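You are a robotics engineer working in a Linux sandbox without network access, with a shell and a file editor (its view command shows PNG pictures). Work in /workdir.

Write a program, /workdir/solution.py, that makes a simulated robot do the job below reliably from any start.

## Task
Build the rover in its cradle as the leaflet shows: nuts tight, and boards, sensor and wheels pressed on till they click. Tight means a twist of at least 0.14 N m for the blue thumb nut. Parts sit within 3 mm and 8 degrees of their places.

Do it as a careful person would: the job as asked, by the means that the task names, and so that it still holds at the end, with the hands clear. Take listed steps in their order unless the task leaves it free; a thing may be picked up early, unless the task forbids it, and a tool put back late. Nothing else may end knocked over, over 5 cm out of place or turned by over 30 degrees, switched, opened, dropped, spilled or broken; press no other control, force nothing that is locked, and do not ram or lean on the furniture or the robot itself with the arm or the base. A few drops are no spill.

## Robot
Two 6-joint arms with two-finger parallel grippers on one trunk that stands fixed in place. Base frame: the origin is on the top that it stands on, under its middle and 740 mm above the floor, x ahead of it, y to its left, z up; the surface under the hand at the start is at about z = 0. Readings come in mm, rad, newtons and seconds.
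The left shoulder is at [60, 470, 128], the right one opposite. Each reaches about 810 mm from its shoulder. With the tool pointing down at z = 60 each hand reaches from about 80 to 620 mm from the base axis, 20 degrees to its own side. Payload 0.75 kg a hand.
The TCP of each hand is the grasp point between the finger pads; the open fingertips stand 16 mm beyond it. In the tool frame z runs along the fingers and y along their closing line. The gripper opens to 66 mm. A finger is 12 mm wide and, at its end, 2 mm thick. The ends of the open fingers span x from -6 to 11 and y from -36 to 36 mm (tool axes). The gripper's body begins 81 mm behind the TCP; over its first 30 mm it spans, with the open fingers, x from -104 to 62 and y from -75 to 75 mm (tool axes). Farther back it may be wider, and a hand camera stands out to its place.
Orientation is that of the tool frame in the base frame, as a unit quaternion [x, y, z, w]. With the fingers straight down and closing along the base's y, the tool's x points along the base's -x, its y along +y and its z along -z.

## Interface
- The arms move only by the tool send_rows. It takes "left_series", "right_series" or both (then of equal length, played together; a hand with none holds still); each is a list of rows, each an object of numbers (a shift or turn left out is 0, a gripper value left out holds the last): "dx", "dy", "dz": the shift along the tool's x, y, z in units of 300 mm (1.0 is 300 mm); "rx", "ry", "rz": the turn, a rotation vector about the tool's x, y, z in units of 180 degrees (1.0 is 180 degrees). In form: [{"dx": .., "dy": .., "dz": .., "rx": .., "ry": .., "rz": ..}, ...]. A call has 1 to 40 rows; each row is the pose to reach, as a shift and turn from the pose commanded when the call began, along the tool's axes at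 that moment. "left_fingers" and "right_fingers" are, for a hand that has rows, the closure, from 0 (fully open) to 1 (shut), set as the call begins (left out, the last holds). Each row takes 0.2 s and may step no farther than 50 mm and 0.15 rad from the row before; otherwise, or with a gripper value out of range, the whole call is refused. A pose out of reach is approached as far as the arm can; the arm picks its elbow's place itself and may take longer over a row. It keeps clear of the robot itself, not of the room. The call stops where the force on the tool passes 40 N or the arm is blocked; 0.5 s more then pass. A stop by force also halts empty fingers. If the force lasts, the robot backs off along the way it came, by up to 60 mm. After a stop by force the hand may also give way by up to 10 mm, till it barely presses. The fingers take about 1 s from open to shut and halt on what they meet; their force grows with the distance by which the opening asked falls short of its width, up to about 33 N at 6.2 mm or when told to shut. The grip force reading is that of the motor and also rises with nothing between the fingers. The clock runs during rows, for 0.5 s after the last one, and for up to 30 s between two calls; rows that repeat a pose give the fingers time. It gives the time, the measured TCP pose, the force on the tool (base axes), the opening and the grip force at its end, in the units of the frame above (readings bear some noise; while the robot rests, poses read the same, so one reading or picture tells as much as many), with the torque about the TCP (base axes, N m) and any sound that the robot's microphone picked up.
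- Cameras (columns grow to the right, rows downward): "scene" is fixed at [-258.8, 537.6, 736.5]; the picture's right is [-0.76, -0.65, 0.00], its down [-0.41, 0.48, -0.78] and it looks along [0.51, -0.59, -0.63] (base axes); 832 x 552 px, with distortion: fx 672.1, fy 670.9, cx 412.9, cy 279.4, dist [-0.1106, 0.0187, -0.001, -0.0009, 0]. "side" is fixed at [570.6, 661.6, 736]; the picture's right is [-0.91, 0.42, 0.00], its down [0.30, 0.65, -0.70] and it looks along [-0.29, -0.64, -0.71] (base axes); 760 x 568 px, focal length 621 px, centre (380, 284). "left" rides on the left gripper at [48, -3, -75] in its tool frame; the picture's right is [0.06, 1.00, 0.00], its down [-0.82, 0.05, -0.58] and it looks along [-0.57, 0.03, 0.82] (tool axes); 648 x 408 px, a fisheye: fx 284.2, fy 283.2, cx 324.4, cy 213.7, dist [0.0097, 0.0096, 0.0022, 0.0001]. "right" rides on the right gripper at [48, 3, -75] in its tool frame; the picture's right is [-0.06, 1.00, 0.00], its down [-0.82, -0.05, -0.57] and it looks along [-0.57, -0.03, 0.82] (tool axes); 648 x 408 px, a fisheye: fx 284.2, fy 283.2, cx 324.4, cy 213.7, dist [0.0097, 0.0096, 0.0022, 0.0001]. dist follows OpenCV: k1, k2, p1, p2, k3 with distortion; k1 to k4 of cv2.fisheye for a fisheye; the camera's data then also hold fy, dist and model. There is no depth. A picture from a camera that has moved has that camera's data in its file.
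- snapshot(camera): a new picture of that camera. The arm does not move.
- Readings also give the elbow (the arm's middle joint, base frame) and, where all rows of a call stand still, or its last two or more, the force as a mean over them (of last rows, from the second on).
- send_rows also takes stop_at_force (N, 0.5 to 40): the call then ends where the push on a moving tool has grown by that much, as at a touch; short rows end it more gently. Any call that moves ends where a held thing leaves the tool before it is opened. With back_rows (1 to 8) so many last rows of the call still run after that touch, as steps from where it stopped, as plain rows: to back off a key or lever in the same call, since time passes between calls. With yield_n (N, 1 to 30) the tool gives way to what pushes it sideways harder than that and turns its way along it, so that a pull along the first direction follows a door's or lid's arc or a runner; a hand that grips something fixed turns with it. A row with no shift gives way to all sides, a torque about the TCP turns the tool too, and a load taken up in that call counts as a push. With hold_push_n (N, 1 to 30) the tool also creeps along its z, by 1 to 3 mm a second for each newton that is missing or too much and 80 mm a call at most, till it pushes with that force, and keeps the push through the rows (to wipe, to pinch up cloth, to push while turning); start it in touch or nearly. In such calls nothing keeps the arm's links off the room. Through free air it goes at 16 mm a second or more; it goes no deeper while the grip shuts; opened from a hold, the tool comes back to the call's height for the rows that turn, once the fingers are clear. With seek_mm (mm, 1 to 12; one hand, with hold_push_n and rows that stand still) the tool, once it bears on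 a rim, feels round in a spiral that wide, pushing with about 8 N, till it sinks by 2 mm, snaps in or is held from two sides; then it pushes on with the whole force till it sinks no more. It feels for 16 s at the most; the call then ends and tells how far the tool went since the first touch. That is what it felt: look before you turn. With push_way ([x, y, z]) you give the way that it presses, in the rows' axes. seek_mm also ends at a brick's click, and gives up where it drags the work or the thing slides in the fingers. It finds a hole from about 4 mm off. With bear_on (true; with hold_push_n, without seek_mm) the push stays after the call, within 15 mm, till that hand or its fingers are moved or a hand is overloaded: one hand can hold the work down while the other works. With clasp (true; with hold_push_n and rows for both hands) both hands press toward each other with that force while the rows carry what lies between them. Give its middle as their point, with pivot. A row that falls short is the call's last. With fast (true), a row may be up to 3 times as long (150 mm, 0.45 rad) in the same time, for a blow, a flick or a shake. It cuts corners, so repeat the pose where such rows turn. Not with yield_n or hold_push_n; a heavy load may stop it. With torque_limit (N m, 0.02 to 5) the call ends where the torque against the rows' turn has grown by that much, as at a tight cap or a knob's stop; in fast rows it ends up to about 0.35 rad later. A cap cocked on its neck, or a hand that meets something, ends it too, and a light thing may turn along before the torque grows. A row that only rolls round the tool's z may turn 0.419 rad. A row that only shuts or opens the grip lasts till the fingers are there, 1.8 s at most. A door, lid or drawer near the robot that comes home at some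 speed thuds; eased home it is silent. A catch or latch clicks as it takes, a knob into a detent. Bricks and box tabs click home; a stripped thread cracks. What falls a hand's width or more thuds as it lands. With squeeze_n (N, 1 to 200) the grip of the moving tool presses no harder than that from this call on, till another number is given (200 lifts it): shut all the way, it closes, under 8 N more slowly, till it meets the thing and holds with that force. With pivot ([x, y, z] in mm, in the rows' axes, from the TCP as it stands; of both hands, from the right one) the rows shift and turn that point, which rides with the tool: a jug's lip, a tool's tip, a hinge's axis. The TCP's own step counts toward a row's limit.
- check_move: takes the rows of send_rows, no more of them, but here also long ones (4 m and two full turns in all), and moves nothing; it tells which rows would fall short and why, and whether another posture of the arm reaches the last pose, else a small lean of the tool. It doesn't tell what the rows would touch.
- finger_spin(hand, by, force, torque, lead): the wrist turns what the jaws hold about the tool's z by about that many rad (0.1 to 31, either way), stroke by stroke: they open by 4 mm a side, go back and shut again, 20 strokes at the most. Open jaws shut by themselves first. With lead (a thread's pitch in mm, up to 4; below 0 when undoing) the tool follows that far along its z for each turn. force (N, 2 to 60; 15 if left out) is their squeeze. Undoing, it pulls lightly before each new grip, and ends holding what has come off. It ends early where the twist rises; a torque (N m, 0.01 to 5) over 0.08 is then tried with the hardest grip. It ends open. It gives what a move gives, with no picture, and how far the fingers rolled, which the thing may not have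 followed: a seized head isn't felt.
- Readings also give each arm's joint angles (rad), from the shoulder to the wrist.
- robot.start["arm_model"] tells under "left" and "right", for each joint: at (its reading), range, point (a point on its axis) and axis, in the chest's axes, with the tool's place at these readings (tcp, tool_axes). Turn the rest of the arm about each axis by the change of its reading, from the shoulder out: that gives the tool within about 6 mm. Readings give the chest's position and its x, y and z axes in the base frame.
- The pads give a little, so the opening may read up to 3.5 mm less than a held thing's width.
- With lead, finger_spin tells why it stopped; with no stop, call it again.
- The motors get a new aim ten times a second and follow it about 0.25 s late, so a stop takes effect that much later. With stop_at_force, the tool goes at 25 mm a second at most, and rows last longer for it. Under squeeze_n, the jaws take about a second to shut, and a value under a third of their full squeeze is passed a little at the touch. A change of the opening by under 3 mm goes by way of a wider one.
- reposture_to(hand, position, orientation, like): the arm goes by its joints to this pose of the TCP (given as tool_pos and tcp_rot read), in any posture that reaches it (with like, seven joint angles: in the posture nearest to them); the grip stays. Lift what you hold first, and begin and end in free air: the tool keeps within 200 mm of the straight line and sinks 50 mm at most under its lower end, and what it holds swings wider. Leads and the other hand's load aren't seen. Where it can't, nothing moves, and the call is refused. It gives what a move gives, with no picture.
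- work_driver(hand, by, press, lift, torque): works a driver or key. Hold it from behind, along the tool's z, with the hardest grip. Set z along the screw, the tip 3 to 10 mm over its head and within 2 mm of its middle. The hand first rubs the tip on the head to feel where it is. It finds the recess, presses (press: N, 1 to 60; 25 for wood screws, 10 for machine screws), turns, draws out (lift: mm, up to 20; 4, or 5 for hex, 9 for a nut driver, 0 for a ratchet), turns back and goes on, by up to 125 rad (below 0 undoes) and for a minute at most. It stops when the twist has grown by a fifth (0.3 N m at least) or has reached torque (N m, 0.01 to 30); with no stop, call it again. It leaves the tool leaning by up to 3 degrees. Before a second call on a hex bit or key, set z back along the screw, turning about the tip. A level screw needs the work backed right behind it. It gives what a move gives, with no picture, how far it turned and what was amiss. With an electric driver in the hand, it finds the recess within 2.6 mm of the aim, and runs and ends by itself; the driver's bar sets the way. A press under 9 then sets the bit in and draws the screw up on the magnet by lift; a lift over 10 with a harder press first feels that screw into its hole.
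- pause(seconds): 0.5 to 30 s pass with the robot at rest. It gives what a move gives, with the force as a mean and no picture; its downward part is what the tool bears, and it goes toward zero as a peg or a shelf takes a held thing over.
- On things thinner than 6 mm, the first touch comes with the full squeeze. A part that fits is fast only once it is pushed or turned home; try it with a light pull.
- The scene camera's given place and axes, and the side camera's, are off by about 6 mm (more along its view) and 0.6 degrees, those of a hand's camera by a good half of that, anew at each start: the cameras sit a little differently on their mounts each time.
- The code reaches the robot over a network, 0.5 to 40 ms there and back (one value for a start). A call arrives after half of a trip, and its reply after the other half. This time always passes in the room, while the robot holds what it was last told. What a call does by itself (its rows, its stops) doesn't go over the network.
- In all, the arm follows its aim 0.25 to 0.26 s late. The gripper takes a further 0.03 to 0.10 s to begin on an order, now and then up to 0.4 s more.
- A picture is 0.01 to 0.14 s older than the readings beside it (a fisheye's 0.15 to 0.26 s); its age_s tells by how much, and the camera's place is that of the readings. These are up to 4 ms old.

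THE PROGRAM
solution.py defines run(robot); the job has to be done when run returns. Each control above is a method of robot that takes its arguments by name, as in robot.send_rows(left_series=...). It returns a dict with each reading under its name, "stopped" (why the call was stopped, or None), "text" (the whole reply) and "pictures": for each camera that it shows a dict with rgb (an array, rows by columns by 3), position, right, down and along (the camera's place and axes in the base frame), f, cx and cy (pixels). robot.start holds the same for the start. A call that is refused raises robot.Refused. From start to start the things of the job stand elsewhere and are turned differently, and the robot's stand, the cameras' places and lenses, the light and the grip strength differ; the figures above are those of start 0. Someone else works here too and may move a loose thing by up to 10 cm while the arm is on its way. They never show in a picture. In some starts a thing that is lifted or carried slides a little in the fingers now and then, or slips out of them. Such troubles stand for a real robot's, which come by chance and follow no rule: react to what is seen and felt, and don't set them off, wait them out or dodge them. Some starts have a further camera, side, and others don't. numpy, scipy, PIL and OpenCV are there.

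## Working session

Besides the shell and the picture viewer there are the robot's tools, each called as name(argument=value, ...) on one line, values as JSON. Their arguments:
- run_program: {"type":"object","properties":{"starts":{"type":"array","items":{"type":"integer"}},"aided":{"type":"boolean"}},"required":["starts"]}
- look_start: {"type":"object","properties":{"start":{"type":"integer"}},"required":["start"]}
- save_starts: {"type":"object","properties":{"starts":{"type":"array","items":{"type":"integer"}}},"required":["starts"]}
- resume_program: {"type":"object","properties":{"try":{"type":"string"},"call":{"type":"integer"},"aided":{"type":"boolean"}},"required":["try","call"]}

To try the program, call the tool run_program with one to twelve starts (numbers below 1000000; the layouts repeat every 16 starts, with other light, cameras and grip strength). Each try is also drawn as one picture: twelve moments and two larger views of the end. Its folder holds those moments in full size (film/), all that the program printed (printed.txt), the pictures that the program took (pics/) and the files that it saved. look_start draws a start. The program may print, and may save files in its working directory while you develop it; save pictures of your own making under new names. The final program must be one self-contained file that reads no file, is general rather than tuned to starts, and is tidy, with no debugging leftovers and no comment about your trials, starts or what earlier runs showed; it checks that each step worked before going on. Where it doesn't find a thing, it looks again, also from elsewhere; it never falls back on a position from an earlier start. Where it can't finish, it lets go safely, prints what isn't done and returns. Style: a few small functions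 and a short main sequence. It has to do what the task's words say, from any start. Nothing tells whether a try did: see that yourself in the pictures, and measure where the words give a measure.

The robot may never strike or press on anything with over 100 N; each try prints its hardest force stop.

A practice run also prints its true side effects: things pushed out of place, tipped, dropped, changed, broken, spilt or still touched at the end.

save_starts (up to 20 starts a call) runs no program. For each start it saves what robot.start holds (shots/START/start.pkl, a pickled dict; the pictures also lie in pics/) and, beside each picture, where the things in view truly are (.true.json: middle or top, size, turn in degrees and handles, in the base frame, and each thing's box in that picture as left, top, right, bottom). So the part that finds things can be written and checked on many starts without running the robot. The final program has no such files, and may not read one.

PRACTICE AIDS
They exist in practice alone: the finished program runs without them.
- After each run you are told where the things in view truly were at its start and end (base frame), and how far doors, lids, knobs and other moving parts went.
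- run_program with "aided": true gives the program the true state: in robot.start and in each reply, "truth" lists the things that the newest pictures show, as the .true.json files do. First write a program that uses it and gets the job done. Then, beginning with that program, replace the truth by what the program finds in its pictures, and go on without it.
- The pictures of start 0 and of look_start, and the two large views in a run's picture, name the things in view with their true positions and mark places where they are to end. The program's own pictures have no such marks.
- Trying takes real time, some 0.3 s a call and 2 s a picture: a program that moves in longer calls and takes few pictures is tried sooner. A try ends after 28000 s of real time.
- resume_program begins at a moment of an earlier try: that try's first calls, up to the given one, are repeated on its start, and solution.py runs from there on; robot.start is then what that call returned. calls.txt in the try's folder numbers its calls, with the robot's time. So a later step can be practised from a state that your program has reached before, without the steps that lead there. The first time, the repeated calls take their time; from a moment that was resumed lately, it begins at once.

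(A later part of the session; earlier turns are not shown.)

```bash
cd /workdir; ls dev dev/src; wc -l dev/src/*.py dev/*.py; cat solution.py
```

```text
dev:
__pycache__
build.sh
cal_a.py
cal_c.py
cal_c2.py
cal_f.py
cal_p.py
ch.pkl
dbg.py
ed.py
ex.py
lay.py
lib.py
m.png
m2.png
rover.py
sc.py
src
t1.py
t2.py
tools.py
vis.py

dev/src:
1_geometry.py
2_view.py
3_parts.py
4_arm.py
5_bench.py
6_plan.py
7_skills.py
   168 dev/src/1_geometry.py
   183 dev/src/2_view.py
   156 dev/src/3_parts.py
   195 dev/src/4_arm.py
   147 dev/src/5_bench.py
    69 dev/src/6_plan.py
   157 dev/src/7_skills.py
    18 dev/cal_a.py
    30 dev/cal_c.py
    27 dev/cal_c2.py
    34 dev/cal_f.py
    54 dev/cal_p.py
    95 dev/dbg.py
    10 dev/ed.py
    47 dev/ex.py
    15 dev/lay.py
   104 dev/lib.py
  1075 dev/rover.py
    19 dev/sc.py
    15 dev/t1.py
     7 dev/t2.py
    80 dev/tools.py
   218 dev/vis.py
  2923 total
import sys; sys.path.insert(0,'/workdir/dev')
from ex import *
def body(b):
    a=b.arms[0]; p=a.part; way=servo(b,a); g=inv(a.hold)
    def poke(n,more=0):
        a.open(66); a.move(a.line(shift(z=22)@a.aim,4)); a.open(0); see(b,a,p); log(tr(b,'shield'),tr(b,'controller'))
        a.approach(p.pose@shift(1,0,10+16.4+3)@DOWN,way); see(b,a,p)
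        creep(b,a,way,n,2)
        if more: creep(b,a,way,more,2); print(a.reply['right_torque'])
        see(b,a,p); a.move(a.line(shift(z=15)@a.aim,4)); see(b,a,p); log(tr(b,'shield'),tr(b,'controller'))
    poke(20,10)
    a.open(66); straddle(b,a,p,g); a.open(0)
    for k in range(2):
        a.move(a.line(shift(z=2)@a.aim,1)); measure(b,a); log(tr(b,'shield'),tr(b,'controller'),tr(b,'chassis'))
    a.move(a.line(shift(z=-4)@a.aim,1)); a.press(5*way,.012)
    poke(12)
    a.open(66); straddle(b,a,p,g); a.open(0); a.move(a.line(shift(z=4)@a.aim,1))
    if measure(b,a)[2]>2:
        a.move(a.line(shift(z=40)@a.aim,3)); servo(b,a); poke(12)
def run(robot): session(robot,body,('029_start3',620))
```

```bash
cd /workdir/dev; cat src/1_geometry.py src/2_view.py
```

```text
"""Builds the rover of the leaflet. Lengths are in mm, poses are 4 x 4 matrices."""
from dataclasses import dataclass
from functools import cached_property, lru_cache
from itertools import product

import cv2
import numpy as np
from scipy.optimize import least_squares
from scipy.spatial.transform import Rotation

inv, norm = np.linalg.inv, np.linalg.norm


class Setback(Exception):
    """A step did not work out."""


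# ---------------------------------------------------------------- poses

def pose(position=(0, 0, 0), rotvec=(0, 0, 0)):
    T = np.eye(4)
    T[:3, :3] = cv2.Rodrigues(np.array(rotvec, float))[0]
    T[:3, 3] = position
    return T


def shift(x=0, y=0, z=0):
    return pose((x, y, z))


def turn(x=0, y=0, z=0):
    """A rotation, given as a rotation vector in degrees."""
    return pose(rotvec=np.radians([x, y, z]))


def rotvec(T):
    return Rotation.from_matrix(T[:3, :3]).as_rotvec()


def apply(T, points):
    return np.asarray(points) @ T[:3, :3].T + T[:3, 3]


def difference(A, B):
    """Shift and rotation vector, in the outer axes, that take pose B to pose A."""
    return np.r_[A[:3, 3] - B[:3, 3], rotvec(A[:3, :3] @ B[:3, :3].T)]


def moved(T, step):
    out = pose(rotvec=step[3:]) @ T
    out[:3, 3] = T[:3, 3] + step[:3]
    return out


def unit(v):
    return v / (norm(v, axis=-1, keepdims=True) + 1e-12)


def doubt(mm, degrees, axes=np.eye(4)):
    """The information matrix of a pose that is known to so many mm and degrees in the given axes."""
    spread = np.r_[np.ones(3) * mm, np.ones(3) * np.radians(degrees)]
    R = np.kron(np.eye(2), axes[:3, :3])
    return R @ np.diag(spread ** -2) @ R.T


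# ---------------------------------------------------------------- shapes

COLOURS = {
    "table": (105, 125, 135), "red": (185, 40, 28), "black": (38, 34, 32), "wood": (185, 145, 90),
    "yellow": (185, 150, 20), "steel": (150, 145, 140), "white": (200, 195, 182), "blue": (25, 70, 140),
    "orange": (185, 80, 25), "green": (30, 105, 50), "purple": (75, 35, 110), "mint": (55, 145, 90),
    "hole": (45, 45, 45), "vague": (0, 0, 0)}
PALETTE = np.array(list(COLOURS.values()), np.float32)
VAGUE = len(COLOURS) - 1
OPPONENT = np.array([[.2, .2, .2], [.7, -.7, 0], [.4, .4, -.8]], np.float32)


def prism(colour, outline, low, high, axis=2, top=None):
    """A convex outline drawn out along an axis, tapering to another outline if one is given."""
    rings = [np.roll(np.c_[ring, np.full(len(ring), level)], axis + 1, axis=1)
             for ring, level in ((outline, low), (outline if top is None else top, high))]
    order = 1 if cv2.contourArea(np.float32(outline), True) > 0 else -1
    return list(COLOURS).index(colour), rings[0][::order], rings[1][::order]


def arc(a, b, radius, start=0, sweep=345, count=24):
    angles = np.radians(np.linspace(start, start + sweep, count))
    return np.c_[a + radius * np.cos(angles), b + radius * np.sin(angles)]


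def oblong(x0, x1, y0, y1, radius=0):
    (x0, x1), (y0, y1), r = sorted((x0, x1)), sorted((y0, y1)), radius
    corners = [(x1 - r, y1 - r), (x0 + r, y1 - r), (x0 + r, y0 + r), (x1 - r, y0 + r)]
    return np.vstack([arc(*c, r, 90 * k, 90, 4 if r else 1) for k, c in enumerate(corners)])


def box(colour, x0, x1, y0, y1, z0, z1, radius=0):
    return prism(colour, oblong(x0, x1, y0, y1, radius), z0, z1)


def bevelled(colour, wide, narrow, low, high, bevel):
    return [prism(colour, narrow, low, low + bevel, top=wide), prism(colour, wide, low + bevel, high - bevel),
            prism(colour, wide, high - bevel, high, top=narrow)]


def cushion(colour, x0, x1, half_width, height, radius):
    cut = .586 * radius
    return bevelled(colour, oblong(x0, x1, -half_width, half_width, radius),
                    oblong(x0 + cut, x1 - cut, cut - half_width, half_width - cut, radius - cut), 0, height, cut)


def rod(colour, a, b, radius, low, high, axis=2):
    return prism(colour, arc(a, b, radius * 1.005), low, high, axis)


class Shape:
    """A rigid set of coloured convex prisms, with sample points along their edges."""

    def __init__(self, prisms, spacing=1.5):
        self.prisms = prisms
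        self.colours = np.array([p[0] for p in prisms])
        planes, samples = [], []
        for index, (colour, low, high) in enumerate(prisms):
            up = unit(np.cross(low[1] - low[0], low[2] - low[1]))
            sides = unit(np.cross(np.roll(low, -1, 0) - low, high - low))
            planes.append(np.c_[np.vstack([sides, up, -up]), np.r_[(sides * low).sum(1), up @ high[0], -up @ low[0]]])
            ups = np.tile(up, (len(low), 1))
            start = np.vstack([low, high, low])
            run = np.vstack([np.roll(low, -1, 0), np.roll(high, -1, 0), high]) - start
            faces = np.c_[np.vstack([sides] * 3), np.vstack([-ups, ups, np.roll(sides, 1, 0)])]
            counts = (norm(run, axis=1) / spacing + .77).astype(int) * (colour != VAGUE)
            edge = np.repeat(np.arange(len(run)), counts)
            share = (np.arange(len(edge)) - (np.cumsum(counts) - counts)[edge] + .5) / counts[edge]
            samples.append(np.c_[start[edge] + run[edge] * share[:, None], unit(run[edge]), faces[edge],
                                 np.full(len(edge), index)])
        self.planes = planes
        self.points, self.tangents, self.face_a, self.face_b, owner = np.split(np.vstack(samples), [3, 6, 9, 12], 1)
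        self.owner = owner[:, 0].astype(int)
        corners = [np.vstack(p[1:]) for p in prisms]
        self.middles = np.array([(c.min(0) + c.max(0)) / 2 for c in corners])
        self.radii = np.array([norm(c - m, axis=1).max() for c, m in zip(corners, self.middles)])

    def joined(self, other, T):
        return Shape(self.prisms + [(colour, apply(T, low), apply(T, high)) for colour, low, high in other.prisms])

    def gap(self, T, points, most):
        """About how close the points come to the shape when it has pose T."""
        points = apply(inv(T), points)
        beside = norm(self.middles - np.clip(self.middles, points.min(0), points.max(0)), axis=1) - self.radii
        return min([most] + [(self.planes[k][:, :3] @ points.T - self.planes[k][:, 3:]).max(0).min()
                             for k in np.flatnonzero(beside < most)])

    def cast(self, T, eye, rays):
        """Depth and colour of what unit rays from the eye meet when the shape has pose T."""
        eye, rays = apply(inv(T), eye), rays @ T[:3, :3]
        depth, colour = np.full(len(rays), np.inf), np.zeros(len(rays), int)
        offsets = self.middles - eye
        close = (offsets ** 2).sum(1) - np.maximum(rays @ offsets.T, 0) ** 2 < self.radii ** 2
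        for index in np.flatnonzero(close.any(0)):
            which, planes = np.flatnonzero(close[:, index]), self.planes[index]
            slope = planes[:, :3] @ rays[which].T + 1e-12
            reach = (planes[:, 3] - planes[:, :3] @ eye)[:, None] / slope
            enter, leave = np.where(slope < 0, reach, 0).max(0), np.where(slope > 0, reach, np.inf).min(0)
            hit = (enter < leave) & (enter < depth[which])
            depth[which[hit]], colour[which[hit]] = enter[hit], self.colours[index]
        return depth, colour


# ---------------------------------------------------------------- pictures

SPOT_COLOURS = {    # least and most hue (from magenta on), saturation and value
    "red": ((15, .45, 60), (42, 1, 999)), "orange": ((43, .62, 60), (62, 1, 999)), "yellow": ((67, .62, 70), (92, 1, 999)),
    "green": ((125, .35, 35), (195, 1, 999)), "blue": ((228, .52, 45), (262, 1, 999)), "purple": ((282, .3, 35), (335, 1, 999)),
    "white": ((0, 0, 105), (150, .3, 999)), "black": ((0, 0, 0), (360, .45, 72))}


def tint(rgb):
    """Colour coordinates in which shading counts little."""
    level = rgb.mean(-1, keepdims=True) + 20
    return np.concatenate([rgb @ OPPONENT[1:].T / level, .5 * np.log(level)], -1)


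@dataclass
class Match:
    pose: np.ndarray
    score: float
    information: np.ndarray = None


def best(matches):
    return max(matches, key=lambda match: match.score, default=Match(None, 0))


class View:
    """A picture of a hand camera, with the camera's pose and the things (shape, pose) that may block the sight."""

    def __init__(self, picture, camera, blinds=()):
        self.picture, self.camera, self.eye, self.blinds = picture, camera, camera[:3, 3], list(blinds)
        self.rgb = cv2.GaussianBlur(np.ascontiguousarray(picture["rgb"], np.float32), (0, 0), .6)
        self.features = self.rgb @ OPPONENT.T
        self.focal = np.array([picture["f"], picture["fy"]])
        self.centre = np.array([picture["cx"], picture["cy"]])
        self.lens = np.r_[picture["dist"][::-1], 1]

    def project(self, points):
        points = (points - self.eye) @ self.camera[:3, :3]
        radius = norm(points[..., :2], axis=-1, keepdims=True) + 1e-9
        angle = np.arctan2(radius, points[..., 2:])
        return self.centre + self.focal * points[..., :2] * angle * np.polyval(self.lens, angle ** 2) / radius

    def rays(self, pixels):
        flat = (pixels - self.centre) / self.focal
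        angle = radius = norm(flat, axis=-1, keepdims=True) + 1e-9
        for _ in range(5):
            angle = radius / np.polyval(self.lens, angle ** 2)
        return np.concatenate([flat * np.sin(angle) / radius, np.cos(angle)], -1) @ self.camera[:3, :3].T

    def shows(self, pixels, margin=4):
        inside = ((pixels > margin) & (pixels < np.array(self.rgb.shape[1::-1]) - margin)).all(-1)
        return inside & (norm((pixels - self.centre) / self.focal, axis=-1) < 1.08)

    def cast(self, scene, pixels):
        rays = self.rays(pixels)
        depths, colours = map(np.array, zip(*[shape.cast(T, self.eye, rays) for shape, T in [*scene, *self.blinds]]))
        return depths.min(0), colours[depths.argmin(0), np.arange(len(rays))]

    def outline(self, shape, T, others):
        """The shape's visible colour edges: points, pixels, outward normals and expected colour steps."""
        sight = shape.points - apply(inv(T), self.eye)
        which = np.flatnonzero((sight * shape.face_a).sum(1) * (sight * shape.face_b).sum(1) < 0)
        which = which[self.shows(self.project(apply(T, shape.points[which])))]
        points = apply(T, shape.points[which])
        pixels = self.project(points)
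        along = self.project(points + .1 * shape.tangents[which] @ T[:3, :3].T) - pixels
        normals = unit(along[:, ::-1] * [1, -1])
        outward = self.project(points + .1 * (shape.face_a + shape.face_b)[which] @ T[:3, :3].T) - pixels
        normals *= np.sign((normals * outward).sum(1))[:, None]
        depth, colour = self.cast([(shape, T), *others], np.vstack([pixels + k * normals for k in (0, -1.2, 1.2, 3)]))
        (_, inner, outer, beyond), own = colour.reshape(4, len(which)), shape.colours[shape.owner[which]]
        keep = (depth[:len(which)] > norm(points - self.eye, axis=1) - .5) & (inner == own)
        keep &= (outer != own) & (beyond != own) & (outer != VAGUE) & (beyond != VAGUE)
        return points[keep], pixels[keep], normals[keep], unit((PALETTE[outer] - PALETTE[own])[keep] @ OPPONENT.T)

    def edge_offsets(self, pixels, normals, steps, reach):
        """How far along each normal the expected colour step lies, and how clear it is (0 to 1)."""
        offsets = np.arange(-reach - 2, reach + 3)
        line = pixels[:, None] + offsets[:, None] * normals[:, None]
        across = (normals[:, ::-1] * [1, -1])[:, None]
        profile = sum(cv2.remap(self.features, (line + k * across).astype(np.float32), None, cv2.INTER_CUBIC,
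                                borderMode=cv2.BORDER_REPLICATE) for k in (-1, 0, 1)) / 3
        gradient = profile[:, 2:] - profile[:, :-2]
        size = norm(gradient, axis=2)
        before, here, after = size[:, :-2], size[:, 1:-1], size[:, 2:]
        agreement = (gradient[:, 1:-1] * steps[:, None]).sum(2) / (here + 1e-6)
        clarity = np.clip((agreement - .3) / .4, 0, 1) * here ** 2 / (here ** 2 + 100)
        clarity *= (here >= before) & (here > after) & (here > 4)
        peak = np.arange(len(pixels)), (clarity * here ** .3 * (1 - .5 * (offsets[2:-2] / (reach + 1)) ** 2)).argmax(1)
        fraction = (before - after)[peak] / (2 * (before - 2 * here + after)[peak] - 1e-6)
        return offsets[2:-2][peak[1]] + np.clip(fraction, -.5, .5), clarity[peak]

    def sensitivity(self, points, T, normals):
        """Pixels that edge points move along their normals for each of the six motions of pose T."""
        pixels = self.project(points)
        slope = np.stack([((self.project(points + d) - pixels) * normals).sum(1) * 100 for d in np.eye(3) / 100], 1)
        return np.c_[slope, np.cross(points - T[:3, 3], slope)]

    def fit(self, shape, guess, prior, others=(), widest=12, start=None):
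        """Pull the shape onto the picture's edges, looking as many pixels around as widest says."""
        T = guess if start is None else start
        for reach in [r for r in (24, 16, 12, 8, 5, 3, 2) if r <= widest]:
            points, pixels, normals, steps = self.outline(shape, T, others)
            if len(points) < 10:
                return Match(guess, 0)
            offsets, clarity = self.edge_offsets(pixels, normals, steps, reach)
            J, step = self.sensitivity(points, T, normals), np.zeros(6)
            pull = prior @ difference(guess, T)
            for scale in np.geomspace(reach * .7, max(reach * .15, .45), 6):
                weight = clarity / (1 + ((offsets - J @ step) / scale / 1.5) ** 2) ** 2 / (2 * scale) ** 2
                information = J.T @ (J * weight[:, None])
                step = np.linalg.solve(information + prior, J.T @ (weight * offsets) + pull)
            T = moved(T, step)
        return Match(T, np.mean((abs(offsets - J @ step) < 1) & (clarity > .2)), information)

    @cached_property
    def balanced(self):
        """The picture with its colours scaled so that the table has its usual one."""
        pixels = self.rgb[:170:3, 170:-170:3].reshape(-1, 3)
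        table = pixels[(pixels[:, 0] < pixels[:, 1]) & (pixels[:, 0] > 45)]
        return self.rgb * PALETTE[0] / np.median(np.vstack([table, PALETTE[0]]), 0)

    def ground(self, pixel, height):
        ray = self.rays(pixel)
        return self.eye + ray * (height - self.eye[2]) / min(ray[2], -.01)

    def patches(self, colour):
        """Middle and area, in pixels, of each patch of this colour."""
        hsv = cv2.cvtColor(self.balanced, cv2.COLOR_RGB2HSV)
        hsv[..., 0] = (hsv[..., 0] + 30) % 360
        mask = cv2.inRange(hsv, *SPOT_COLOURS[colour])
        count, labels = cv2.connectedComponents(cv2.dilate(mask, np.ones((4, 4))))
        areas, *sums = (np.bincount(labels[rows, columns], weights, count) for weights in (None, columns, rows))
        return [(np.array(total) / area, area) for area, *total in zip(areas, *sums) if area > 20]

    def likeness(self, part, T, others, patch=None):
        """How well the picture agrees with the part at pose T, or moved from there onto a patch of its colour."""
        corners = self.project(apply(T, part.shape.points[::5]))
        low, high = np.clip([corners.min(0) - 6, corners.max(0) + 6], 0, self.rgb.shape[1::-1]).astype(int)
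        step = int(np.prod(high - low) ** .5 / 30) + 1
        grid = np.mgrid[low[0] - step:high[0] + 2 * step:step, low[1] - step:high[1] + 2 * step:step].T
        pixels = grid.reshape(-1, 2)
        depth, colour = part.shape.cast(T, self.eye, self.rays(pixels))
        near = cv2.dilate(np.isfinite(depth).astype(np.uint8).reshape(grid.shape[:2]), np.ones((5, 5))).ravel() > 0
        if patch:
            own = pixels[colour == list(COLOURS).index(part.colour)]
            if not .25 * len(own) < patch[1] / step ** 2 < 2 * len(own):
                return Match(T, 0)
            height = apply(T, part.shape.points).mean(0)[2]
            T = pose(self.ground(patch[0], height) - self.ground(own.mean(0), height)) @ T
            pixels = pixels + (patch[0] - own.mean(0)).round().astype(int)
        seen = near & (colour != VAGUE) & self.shows(pixels)
        seen[seen] = self.cast(others, pixels[seen])[0] >= depth[seen]
        if len(set(colour[seen])) < 2:
            return Match(T, 0)
        real, ideal = (unit((t - t.mean(0)).ravel()) for t in (tint(self.balanced[pixels[seen, 1], pixels[seen, 0]]),
                                                               tint(PALETTE[colour[seen]])))
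        return Match(T, real @ ideal * (seen.sum() / (near & (colour != VAGUE)).sum()) ** .3)

    def refine(self, part, guesses, others, prior):
        """The best of the likeliest guesses, each fitted to the edges and judged by both edges and colours."""
        matches = []
        for guess in sorted(guesses, key=lambda guess: -guess.score)[:4]:
            if guess.score > .4:
                match = self.fit(part.shape, guess.pose, prior, others, min(part.shape.radii.max() / 5 + 3, 24))
                match.score = self.likeness(part, match.pose, others).score * match.score ** .5
                matches.append(match)
        return best(matches)

    def find(self, part, others=(), prior=doubt((8, 8, 1.5), (.5, .5, 10))):
        """Matches of the part, lying on the table, to each patch of its colour."""
        middle = part.shape.points.mean(0)
        for patch in self.patches(part.colour):
            spot = self.ground(patch[0], 10)
            size = patch[1] ** .5 * norm(spot - self.eye) / self.focal[0] / part.shape.radii.max()
            if .2 < size < 2.5 and norm(spot - self.eye) < 520:
                poses = [turn(z=yaw) @ rest for rest in part.rests for yaw in ROUND
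                         if yaw < 360 / len(part.turns) or abs(rest[2, 2]) < .5]
                poses = [pose(self.ground(patch[0], apply(T, middle)[2]) - apply(T, middle)) @ T for T in poses]
                yield self.refine(part, [self.likeness(part, T, (), patch) for T in poses], others, prior)
```

```bash
cd /workdir/dev; cat src/3_parts.py src/4_arm.py
```

```text
# ---------------------------------------------------------------- the kit

SIDES = (-1, 1)
DOWN = turn(y=180)
PLATE_HEIGHT = 34
MIDDLE = 11.65
STUDS = (MIDDLE - 58, MIDDLE + 58)
POSTS = list(product((-31, 31), (-16, 16)))
THREAD = 4.9    # how far a nut runs down its stud
ROUND = range(0, 360, 15)


@dataclass(eq=False)
class Part:
    """A part's frame has its origin in the middle of its underside; it goes into its seat along -z."""
    name: str
    shape: Shape
    colour: str                  # what it is spotted by
    seat: np.ndarray = None      # its place on the chassis
    travel: float = 0            # from the first touch to the seat
    handle: tuple = (0, 0, 0)    # where the fingers hold it, closing along y
    width: float = 0
    pitches: tuple = range(-40, 31, 10)
    turns: tuple = (0,)          # turns about z that leave it the same
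    rests: tuple = (np.eye(4),)  # the ways it can lie on the table
    pose: np.ndarray = None      # where it was last seen

    def grips(self):
        flips = (0,) if 180 in self.turns else (0, 180)
        return [shift(*self.handle) @ turn(z=flip) @ turn(y=pitch) @ DOWN @ shift(-3, 0, -12)
                for pitch in self.pitches for flip in flips]


def pocket(x0, x1, y0, y1, height, wall=2.4):
    y0, y1 = sorted((y0, y1))
    section = np.array([(wall, 0), (0, 0), (0, height - 1.7), (1.15, height), (wall, height)])
    return ([prism("black", section * [s, 1] + [y, 0], x0 - wall, x1 + wall, 0) for s, y in zip(SIDES, (y0, y1))] +
            [prism("black", (section * [s, 1] + [x, 0])[:, ::-1], y0 - wall, y1 + wall, 1)
             for s, x in zip(SIDES, (x0, x1))])


def chassis():
    outline = np.vstack([[(-63.5, 55), (-86.5, 33.9), (-86.5, -33.9), (-63.5, -55)],
                         arc(80.7, -49.2, 5.8, -90, 90, 5), arc(80.7, 49.2, 5.8, 0, 90, 5)])
    prisms = [prism("red", outline, -4.3, 0), *pocket(-81.85, -63.1, -23.35, 23.35, 4.5),
              *pocket(-22.95, 46.25, -17.6, 17.6, 5.6)]
    for s, x in zip(SIDES, STUDS):
        prisms += [*pocket(6.05, 72.25, s * 32.9, s * 52.2, 6.6, 2.6), box("black", 61.8, 73.9, s * 28.8, s * 31.2, 0, 15.4),
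                   rod("vague", x, 0, 2.2, 0, 28.6), rod("steel", x, 0, 2.5, 28.6, 36.5)]
    return Part("chassis", Shape(prisms, 2), "red", rests=(shift(z=PLATE_HEIGHT),))


def motor(side):
    can = np.vstack([arc(0, 11.25, 10, start, 97, 6) for start in (41.5, 221.5)])
    shape = Shape([*cushion("yellow", -4.8, 32.5, 9.3, 22.5, 2.5), prism("yellow", oblong(-7.9, 7.9, 1.25, 21.25, 1), -12, -4.8, 0),
                   prism("steel", can, -28.3, -12, 0), prism("black", can, -33, -28.3, 0),
                   rod("white", 11.25, 21.1, 2.4, *sorted((side * 9.3, side * 23.4)), 1)], 1)
    return Part(f"{hand_of(side)} motor", shape, "yellow", shift(39.4, side * 42.55), 6.6, (6, 0, 14), 18.6)


def battery():
    shape = Shape([*cushion("blue", -34, 34, 17, 18, 5), box("white", -25.45, 25.45, -11.2, 11.2, 17.9, 18.1)], 1.2)
    return Part("battery", shape, "blue", shift(MIDDLE), 5.6, (0, 0, 12), 34, turns=(0, 180))


def sleeve(name, x):
    shape = Shape([rod("white", 0, 0, 6.5, 0, 22.5), rod("hole", 0, 0, 2.8, 22.4, 22.52)], .8)
    return Part(name, shape, "white", shift(x), 36.6, (0, 0, 14), 13, turns=ROUND)


def deck():
    shape = Shape([box("white", -70, 70, -28, 28, 0, 5, 7.4), box("white", 28, 58, -52, 52, 0, 5, 4),
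                   *[rod("hole", s * 58, 0, 2.9, 4.9, 5.02) for s in SIDES],
                   *[rod("black", *at, 3.4, 5, 9) for at in POSTS], *[rod("black", *at, 1.36, 9, 13.5) for at in POSTS]])
    return Part("deck", shape, "white", shift(MIDDLE, 0, 22.5), 14, (5, 0, 3.5), 56)


def nut(name, x):
    shape = Shape([rod("blue", 0, 0, 10.75, 4, 13), rod("blue", 0, 0, 6.2, 0, 4), rod("black", 0, 0, 2.5, 12.9, 13.02)], .7)
    return Part(name, shape, "blue", shift(x, 0, 27.5 + THREAD), 4.2, (-1.5, 0, 7.5), 22, turns=ROUND)


def sensor():
    shape = Shape([box("orange", -8.9, 9, -22.9, 22.9, 0, 6.2), box("orange", 4.1, 9, -22.9, 22.9, 6.2, 27.9),
                   box("blue", 2.2, 4.1, -22.6, 22.6, 7.2, 27.4), *[rod("steel", s * 13.1, 17, 8, -9.2, 2.2, 0) for s in SIDES],
                   *[rod("vague", s * 13.1, 17, 7, -9.3, -9.2, 0) for s in SIDES]], 1)
    return Part("sensor", shape, "orange", shift(-72.5), 4.5, (6.5, 0, 14), 45.8)


def controller():
    shape = Shape([box("green", -36, 36, -27, 27, 0, 1.6, 2), box("steel", 22.2, 37.6, -7.1, 7.1, 1.6, 8.6),
                   *[box("black", -23.4, 23.4, s * 21.4, s * 27, 1.6, 10) for s in SIDES],
                   *[rod("table", *at, 1.77, 1.5, 1.62) for at in POSTS]], 1.2)
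    return Part("controller", shape, "green", shift(MIDDLE, 0, 31.5), 4.5, (0, 0, 6.5), 54)


def shield():
    shape = Shape([box("purple", -30, 30, -27, 27, 8.4, 10, 2), box("black", 7.5, 23.8, -7.9, 7.9, 10, 17.6),
                   *[box("mint", -11.85, 11.85, s * 19.4, s * 26.9, 10, 19.9) for s in SIDES],
                   *[box("vague", -23, 23, s * 22, s * 26, 0, 8.4) for s in SIDES],
                   *[rod("vague", -18, s * 6, 4, 10, 19) for s in SIDES]], 1.2)
    return Part("shield", shape, "purple", shift(MIDDLE, 0, 35.6), 6, (0, 0, 13), 54)


def wheel(side):
    shape = Shape([*bevelled("black", arc(0, 0, 28.15), arc(0, 0, 26.8), 0, 19.2, 1.5),
                   rod("yellow", 0, 0, 21.6, -.1, 0), rod("yellow", 0, 0, 21.6, 19.2, 19.3)])
    return Part(f"{hand_of(side)} wheel", shape, "black", shift(60.5, side * 57, 11.25) @ turn(x=-90 * side), 9,
                (-4, 0, 9.6), 56, pitches=(-90, -100, -80), turns=ROUND, rests=(shift(z=28) @ turn(x=90),))


def hand_of(side):
    return "left" if side > 0 else "right"


@lru_cache(None)
def fingers(opening):
    half = opening / 2
    return Shape([piece for s in SIDES for piece in (
        prism("black", oblong(-18.1, 16.5, s * (half + 4.9), s * (half + 26)), -29.6, 16.4,
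              top=oblong(-1.6, 8.4, s * (half + .4), s * (half + 2.3))),
        box("vague", -32, 24, s * (half + 4.9), s * (half + 36), -90, -29.6))], 1)


@lru_cache(None)
def hand_points(opening):
    """Points on the fingers, and on the rest of the hand."""
    body = [box("black", x0, x1, y0, y1, -111, -81) for x0, x1 in ((-104, -50), (0, 62)) for y0, y1 in ((-75, -25), (25, 75))]
    behind = [box("black", -125, 62, -25, 25, -150, -81), box("black", -35, 35, -35, 35, -235, -111)]
    solid = [(1, low, high) for _, low, high in fingers(opening).prisms]
    return Shape(solid, 3).points, Shape(body + behind, 12).points


def furniture():
    """The pole and the feet of the arms."""
    return Shape([rod("black", 0, 0, 53, 0, 50), prism("black", arc(0, 0, 42), 50, 100, top=arc(-5, 0, 33)),
                  prism("black", arc(-10, 0, 25), 100, 500, top=arc(-140, 0, 25)),
                  *[rod("black", 60, s * 470, *size) for s in SIDES for size in ((100, 0, 95), (50, 95, 160))]], 50)


def cradle():
    return Shape([box("wood", -100, 100, -50, 50, -36, -29), box("wood", -58, 24, -77, 77, -36, -29),
                  box("wood", -93, 93, -20, 20, -36, 0), *[box("wood", x, x + 14, -62, 62, -36, 2) for x in (-46, 9)]], 50)


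def leaflet():
    return Part("leaflet", Shape([prism("white", np.array([(0, 0), (0, 8), (265, 180), (265, 172)]), -210, 210, 1)], 6), "white")


def kit():
    """The parts in the leaflet's order."""
    ends = list(zip(("front", "rear"), STUDS))
    return [*map(motor, SIDES), battery(), *[sleeve(f"{end} sleeve", x) for end, x in ends], deck(),
            *[nut(f"{end} nut", x) for end, x in ends], sensor(), controller(), shield(), *map(wheel, SIDES)]


# ---------------------------------------------------------------- arms

AXES = np.eye(3)[[2, 1, 1, 2, 1, 2]]
LINKS = np.array([(0, 0, 0), (0, 0, 0), (59.55, 0, 300), (0, 0, 300), (0, 0, 0), (0, 0, 199.75)])
LIMITS = np.array([(-2.9, -1.7, .25, -2.9, .15, -2.98), (2.9, 1.19, 3.0, 2.9, 2.15, 2.98)])
STIFFNESS = np.array([55, 200, 190, 48, 55, 12]) * 1000.    # N mm per rad
REACH = 603
MOUNTS = {"left": pose((48.4, -2.9, -74.3), (-.4903, -.4616, 1.4603)),
          "right": pose((47.8, 2.4, -75.7), (-.4694, -.4981, 1.575))}


class Arm:
    """One arm, steered by its joints. True angles are the readings plus offsets, which are found by calibration."""

    def __init__(self, robot, side):
        self.robot, self.side, self.name = robot, side, hand_of(side)
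        self.shoulder = np.array([60., 470 * side, 128])
        self.signs = np.array([-side, 1, 1, -side, 1, -side])
        self.offsets, self.mount = np.zeros(6), MOUNTS[self.name]
        self.sense, self.sounds = np.zeros(6), ""
        self.part = self.hold = None

    def frames(self, angles):
        frames = [shift(*self.shoulder)]
        for link, axis, angle in zip(LINKS, AXES, angles):
            frames.append(frames[-1] @ pose(link, axis * angle))
        return frames[1:]

    def forward(self, angles):
        return self.frames(angles)[-1]

    def jacobian(self, angles):
        frames = np.array(self.frames(angles))
        axes = np.einsum("kij,kj->ki", frames[:, :3, :3], AXES)
        return np.c_[np.cross(axes, frames[-1, :3, 3] - frames[:, :3, 3]), axes].T

    def inverse(self, T):
        """Angles for a tool pose. Beyond the arm's reach, the tool leans about its tip."""
        tip = apply(T, (0, 0, 20))
        hand, span = apply(T, -LINKS[5]) - tip, self.shoulder - tip
        widest = np.arccos(np.clip((span @ span + hand @ hand - REACH ** 2) / (2 * norm(span) * norm(hand)), -1, 1))
        lean = max(np.arccos(unit(hand) @ unit(span)) - widest, 0)
        T = pose(tip, unit(np.cross(hand, span)) * lean) @ pose(-tip) @ T
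        wrist, upper, fore = apply(T, -LINKS[5]) - self.shoulder, norm(LINKS[2]), norm(LINKS[3])
        bend = np.arccos(np.clip((wrist @ wrist - upper ** 2 - fore ** 2) / (2 * upper * fore), -1, 1))
        kink, swing = np.arctan2(LINKS[2, 0], LINKS[2, 2]), np.arctan2(wrist[1], wrist[0])
        lift = np.arctan2(norm(wrist[:2]), wrist[2]) - np.arctan2(fore * np.sin(bend), upper + fore * np.cos(bend))
        R = pose(rotvec=(0, -lift - bend, 0)) @ pose(rotvec=(0, 0, -swing)) @ T
        return np.array([swing, lift - kink, bend + kink, np.arctan2(R[1, 2], R[0, 2]), np.arctan2(norm(R[:2, 2]), R[2, 2]),
                         np.arctan2(R[2, 1], -R[2, 0])])

    def allows(self, angles):
        return ((LIMITS[0] < angles - self.offsets) & (angles - self.offsets < LIMITS[1])).all()

    @property
    def tool(self):
        return self.forward(self.reading + self.offsets)

    @property
    def aim(self):
        return self.forward(self.aimed)

    def order(self, angles, sense):
        """The command that brings the joints to these angles against weight and friction, turning in that sense."""
        fore = 300 * np.sin(angles[1] + angles[2])
        sag = np.array([0, .043 * (306 * np.sin(angles[1] + .2) + fore), .036 * fore, 0, 0, 0])
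        friction = np.array([5, 0, 0, 4, 5, 8]) + [0, .65, .85, 0, 0, 0] * sag
        return angles - self.offsets + (friction * sense - sag) / 1000

    def take(self, reply):
        coarse = np.delete(reply[f"{self.name}_joint angles"], 2) * self.signs
        J, rest = self.jacobian(coarse)[:3], reply[f"{self.name}_tool_pos"] - self.forward(coarse)[:3, 3]
        self.reading = coarse + J.T @ np.linalg.solve(J @ J.T + 300 ** 2 * np.eye(3), rest)
        self.force, self.opening = np.array(reply[f"{self.name}_force"]), reply[f"{self.name}_grip_width"]
        self.reply = reply

    def restart(self, reply):
        """Take up a known command where the arm stands in free air."""
        position, quaternion = reply[f"{self.name}_tool_pos"], reply[f"{self.name}_tcp_rot"]
        self.aimed = self.command = self.inverse(pose(position, Rotation.from_quat(quaternion).as_rotvec()))
        self.repeat()

    def repeat(self):
        T = self.forward(self.command)
        self.take(self.robot.reposture_to(hand=self.name, position=T[:3, 3].tolist(),
                                          orientation=Rotation.from_matrix(T[:3, :3]).as_quat().tolist(),
                                          like=np.insert(self.command * self.signs, 2, 0).tolist()))

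    def settle(self):
        """Take up a known command again after a stop."""
        self.aimed = self.reading + self.offsets
        self.command = self.order(self.aimed, 0)
        self.repeat()

    def series(self, commands):
        steps = [inv(self.forward(self.command)) @ self.forward(q) for q in commands]
        rows = [np.r_[T[:3, 3] / 300, rotvec(T) / np.pi].tolist() for T in steps]
        return {f"{self.name}_series": [dict(zip(("dx", "dy", "dz", "rx", "ry", "rz"), row)) for row in rows]}

    def may_reach(self, T):
        """Whether the robot lets the tool go to T, and a little nearer to its own foot."""
        nearer = pose(4 * unit(self.shoulder * (1, 1, 0) - T[:3, 3])) @ shift(z=-3) @ T
        return "no clear posture" not in self.robot.check_move(**self.series([self.order(self.inverse(nearer), 0)]))["text"]

    def send(self, commands, **options):
        rows = [self.command]
        for command in commands:
            poses = [self.forward(q) for q in np.linspace(rows[-1], command, 5)]
            steps = np.array([difference(a, b) for a, b in zip(poses, poses[1:])])
            count = int(4 * max(norm(steps[:, :3], axis=1).max() / 42, norm(steps[:, 3:], axis=1).max() / .14)) + 1
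            rows += list(np.linspace(rows[-1], command, count + 1)[1:])
        for first in range(1, len(rows), 40):
            self.take(self.robot.send_rows(**self.series(rows[first:first + 40]), **options))
            self.command = rows[first:first + 40][-1]
            if self.reply["stopped"] or "out of reach" in self.reply["text"]:
                self.command, self.aimed = self.reading, self.reading + self.offsets
                raise Setback(f"the {self.name} arm was stopped")

    def roll(self, angle, rows=1):
        return self.leg(np.r_[self.aimed[:5], angle + self.offsets[5]], rows)

    def twist(self, angle, torque):
        """Roll the wrist to this angle, unless that takes more than the torque. Tells whether it did."""
        try:
            self.send(self.roll(angle, 39), torque_limit=torque)
        except Setback:
            if "torque" not in str(self.reply["stopped"]):
                raise
            return True
        return False

    def leg(self, angles, rows=1):
        """Commands for a straight move of the joints from the last aim to a new one."""
        start, self.aimed = self.aimed, angles
        self.sense = np.where(abs(angles - start) > .001, np.sign(angles - start), np.sign(self.sense) / 2)
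        return [self.order(q, self.sense) for q in np.linspace(start, angles, rows + 1)[1:]]

    def line(self, T, step=20):
        """Commands for a straight move of the tool, in steps of so many mm."""
        start = self.aim
        change = difference(T, start)
        count = int(norm(change[:3]) / 20) + 1
        rows = int(norm(change[:3]) / count / step) + 1
        return [q for k in range(count) for q in self.leg(self.inverse(moved(start, change * (k + 1) / count)), rows)]

    def move(self, commands, **options):
        self.send(commands + self.leg(self.aimed, 2), **options)

    def approach(self, T, way):
        """Back off and come to T along the way with every joint running steadily, which repeats to a fraction of a mm."""
        far, near, end = (self.inverse(pose(-way * distance) @ T) for distance in (10, 5, 0))
        sense = np.where(abs(end - far) > .002, np.sign(end - far), (1, 1, 1, -1, -1, 1))
        run_up = near - sense * np.maximum(sense * (near - far), .008)
        back = self.line(pose(way * (way @ (T[:3, 3] - self.aim[:3, 3]) - 10)) @ self.aim)
        self.move(back + self.leg(run_up) * 2 + self.leg(near, 5) + self.leg(end, 4))

    def open(self, opening, squeeze=200):
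        self.send([self.command] * 2, squeeze_n=squeeze, **{f"{self.name}_fingers": float(np.clip(1 - opening / 66, 0, 1))})

    def gaze(self, point, distance, pitch=0, roll=0, slant=0):
        """The tool pose that has the point in the free half of the camera's picture."""
        x, y, _ = point - self.shoulder
        axes = pose(point, (0, 0, np.arctan2(y, x))) @ turn(x=slant) @ turn(y=pitch) @ turn(z=roll) @ DOWN
        return axes @ pose(apply(turn(y=-18), (0, 0, -distance)) - self.mount[:3, 3])

    def look(self):
        picture = self.robot.snapshot(camera=self.name)["pictures"][self.name]
        return View(picture, self.tool @ self.mount, [(fingers(round(self.opening)), self.tool)])

    def find_fingers(self):
        """Place the camera on the hand by where the open fingers show in its picture."""
        view = self.look()
        view.blinds = []
        match = best(view.fit(fingers(66), self.tool, doubt(4, .35), (), 24, self.tool @ shift(x, y))
                     for x, y in product((-5, 0, 5), repeat=2))
        if match.score > .5:
            self.mount = inv(match.pose) @ view.camera

    def nudge(self, way):
        """Joint steps for a mm along the way, by the fewest joints, so that the others stay stuck where they are."""
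        J = self.jacobian(self.aimed)[:3] * ((0, 1, 0, 0, 0, 0) if abs(way[2]) > .7 else (0, 0, 0, 1, 1, 0))
        step = np.linalg.lstsq(J, way, rcond=None)[0]
        return step / (way @ J @ step)

    def press(self, force, shake=0, rows=12):
        """Build up a force on what the tool touches while the wrist shakes by so many rad, and ease off again."""
        here = self.reading + self.offsets
        load = self.jacobian(here)[:3].T @ force / STIFFNESS
        firm = self.order(here, np.clip(load / .01, -1, 1))
        self.send([firm + load * min(1, 1.5 * k / rows) + shake * np.array([0, 0, 0, np.cos(k), np.sin(k), 2 * np.sin(.6 * k)])
                   for k in range(1, rows + 1)] + [firm + load])
        self.aimed, self.sense = self.reading + self.offsets, np.sign(load) * (abs(load) > .01)
        self.move([])
```

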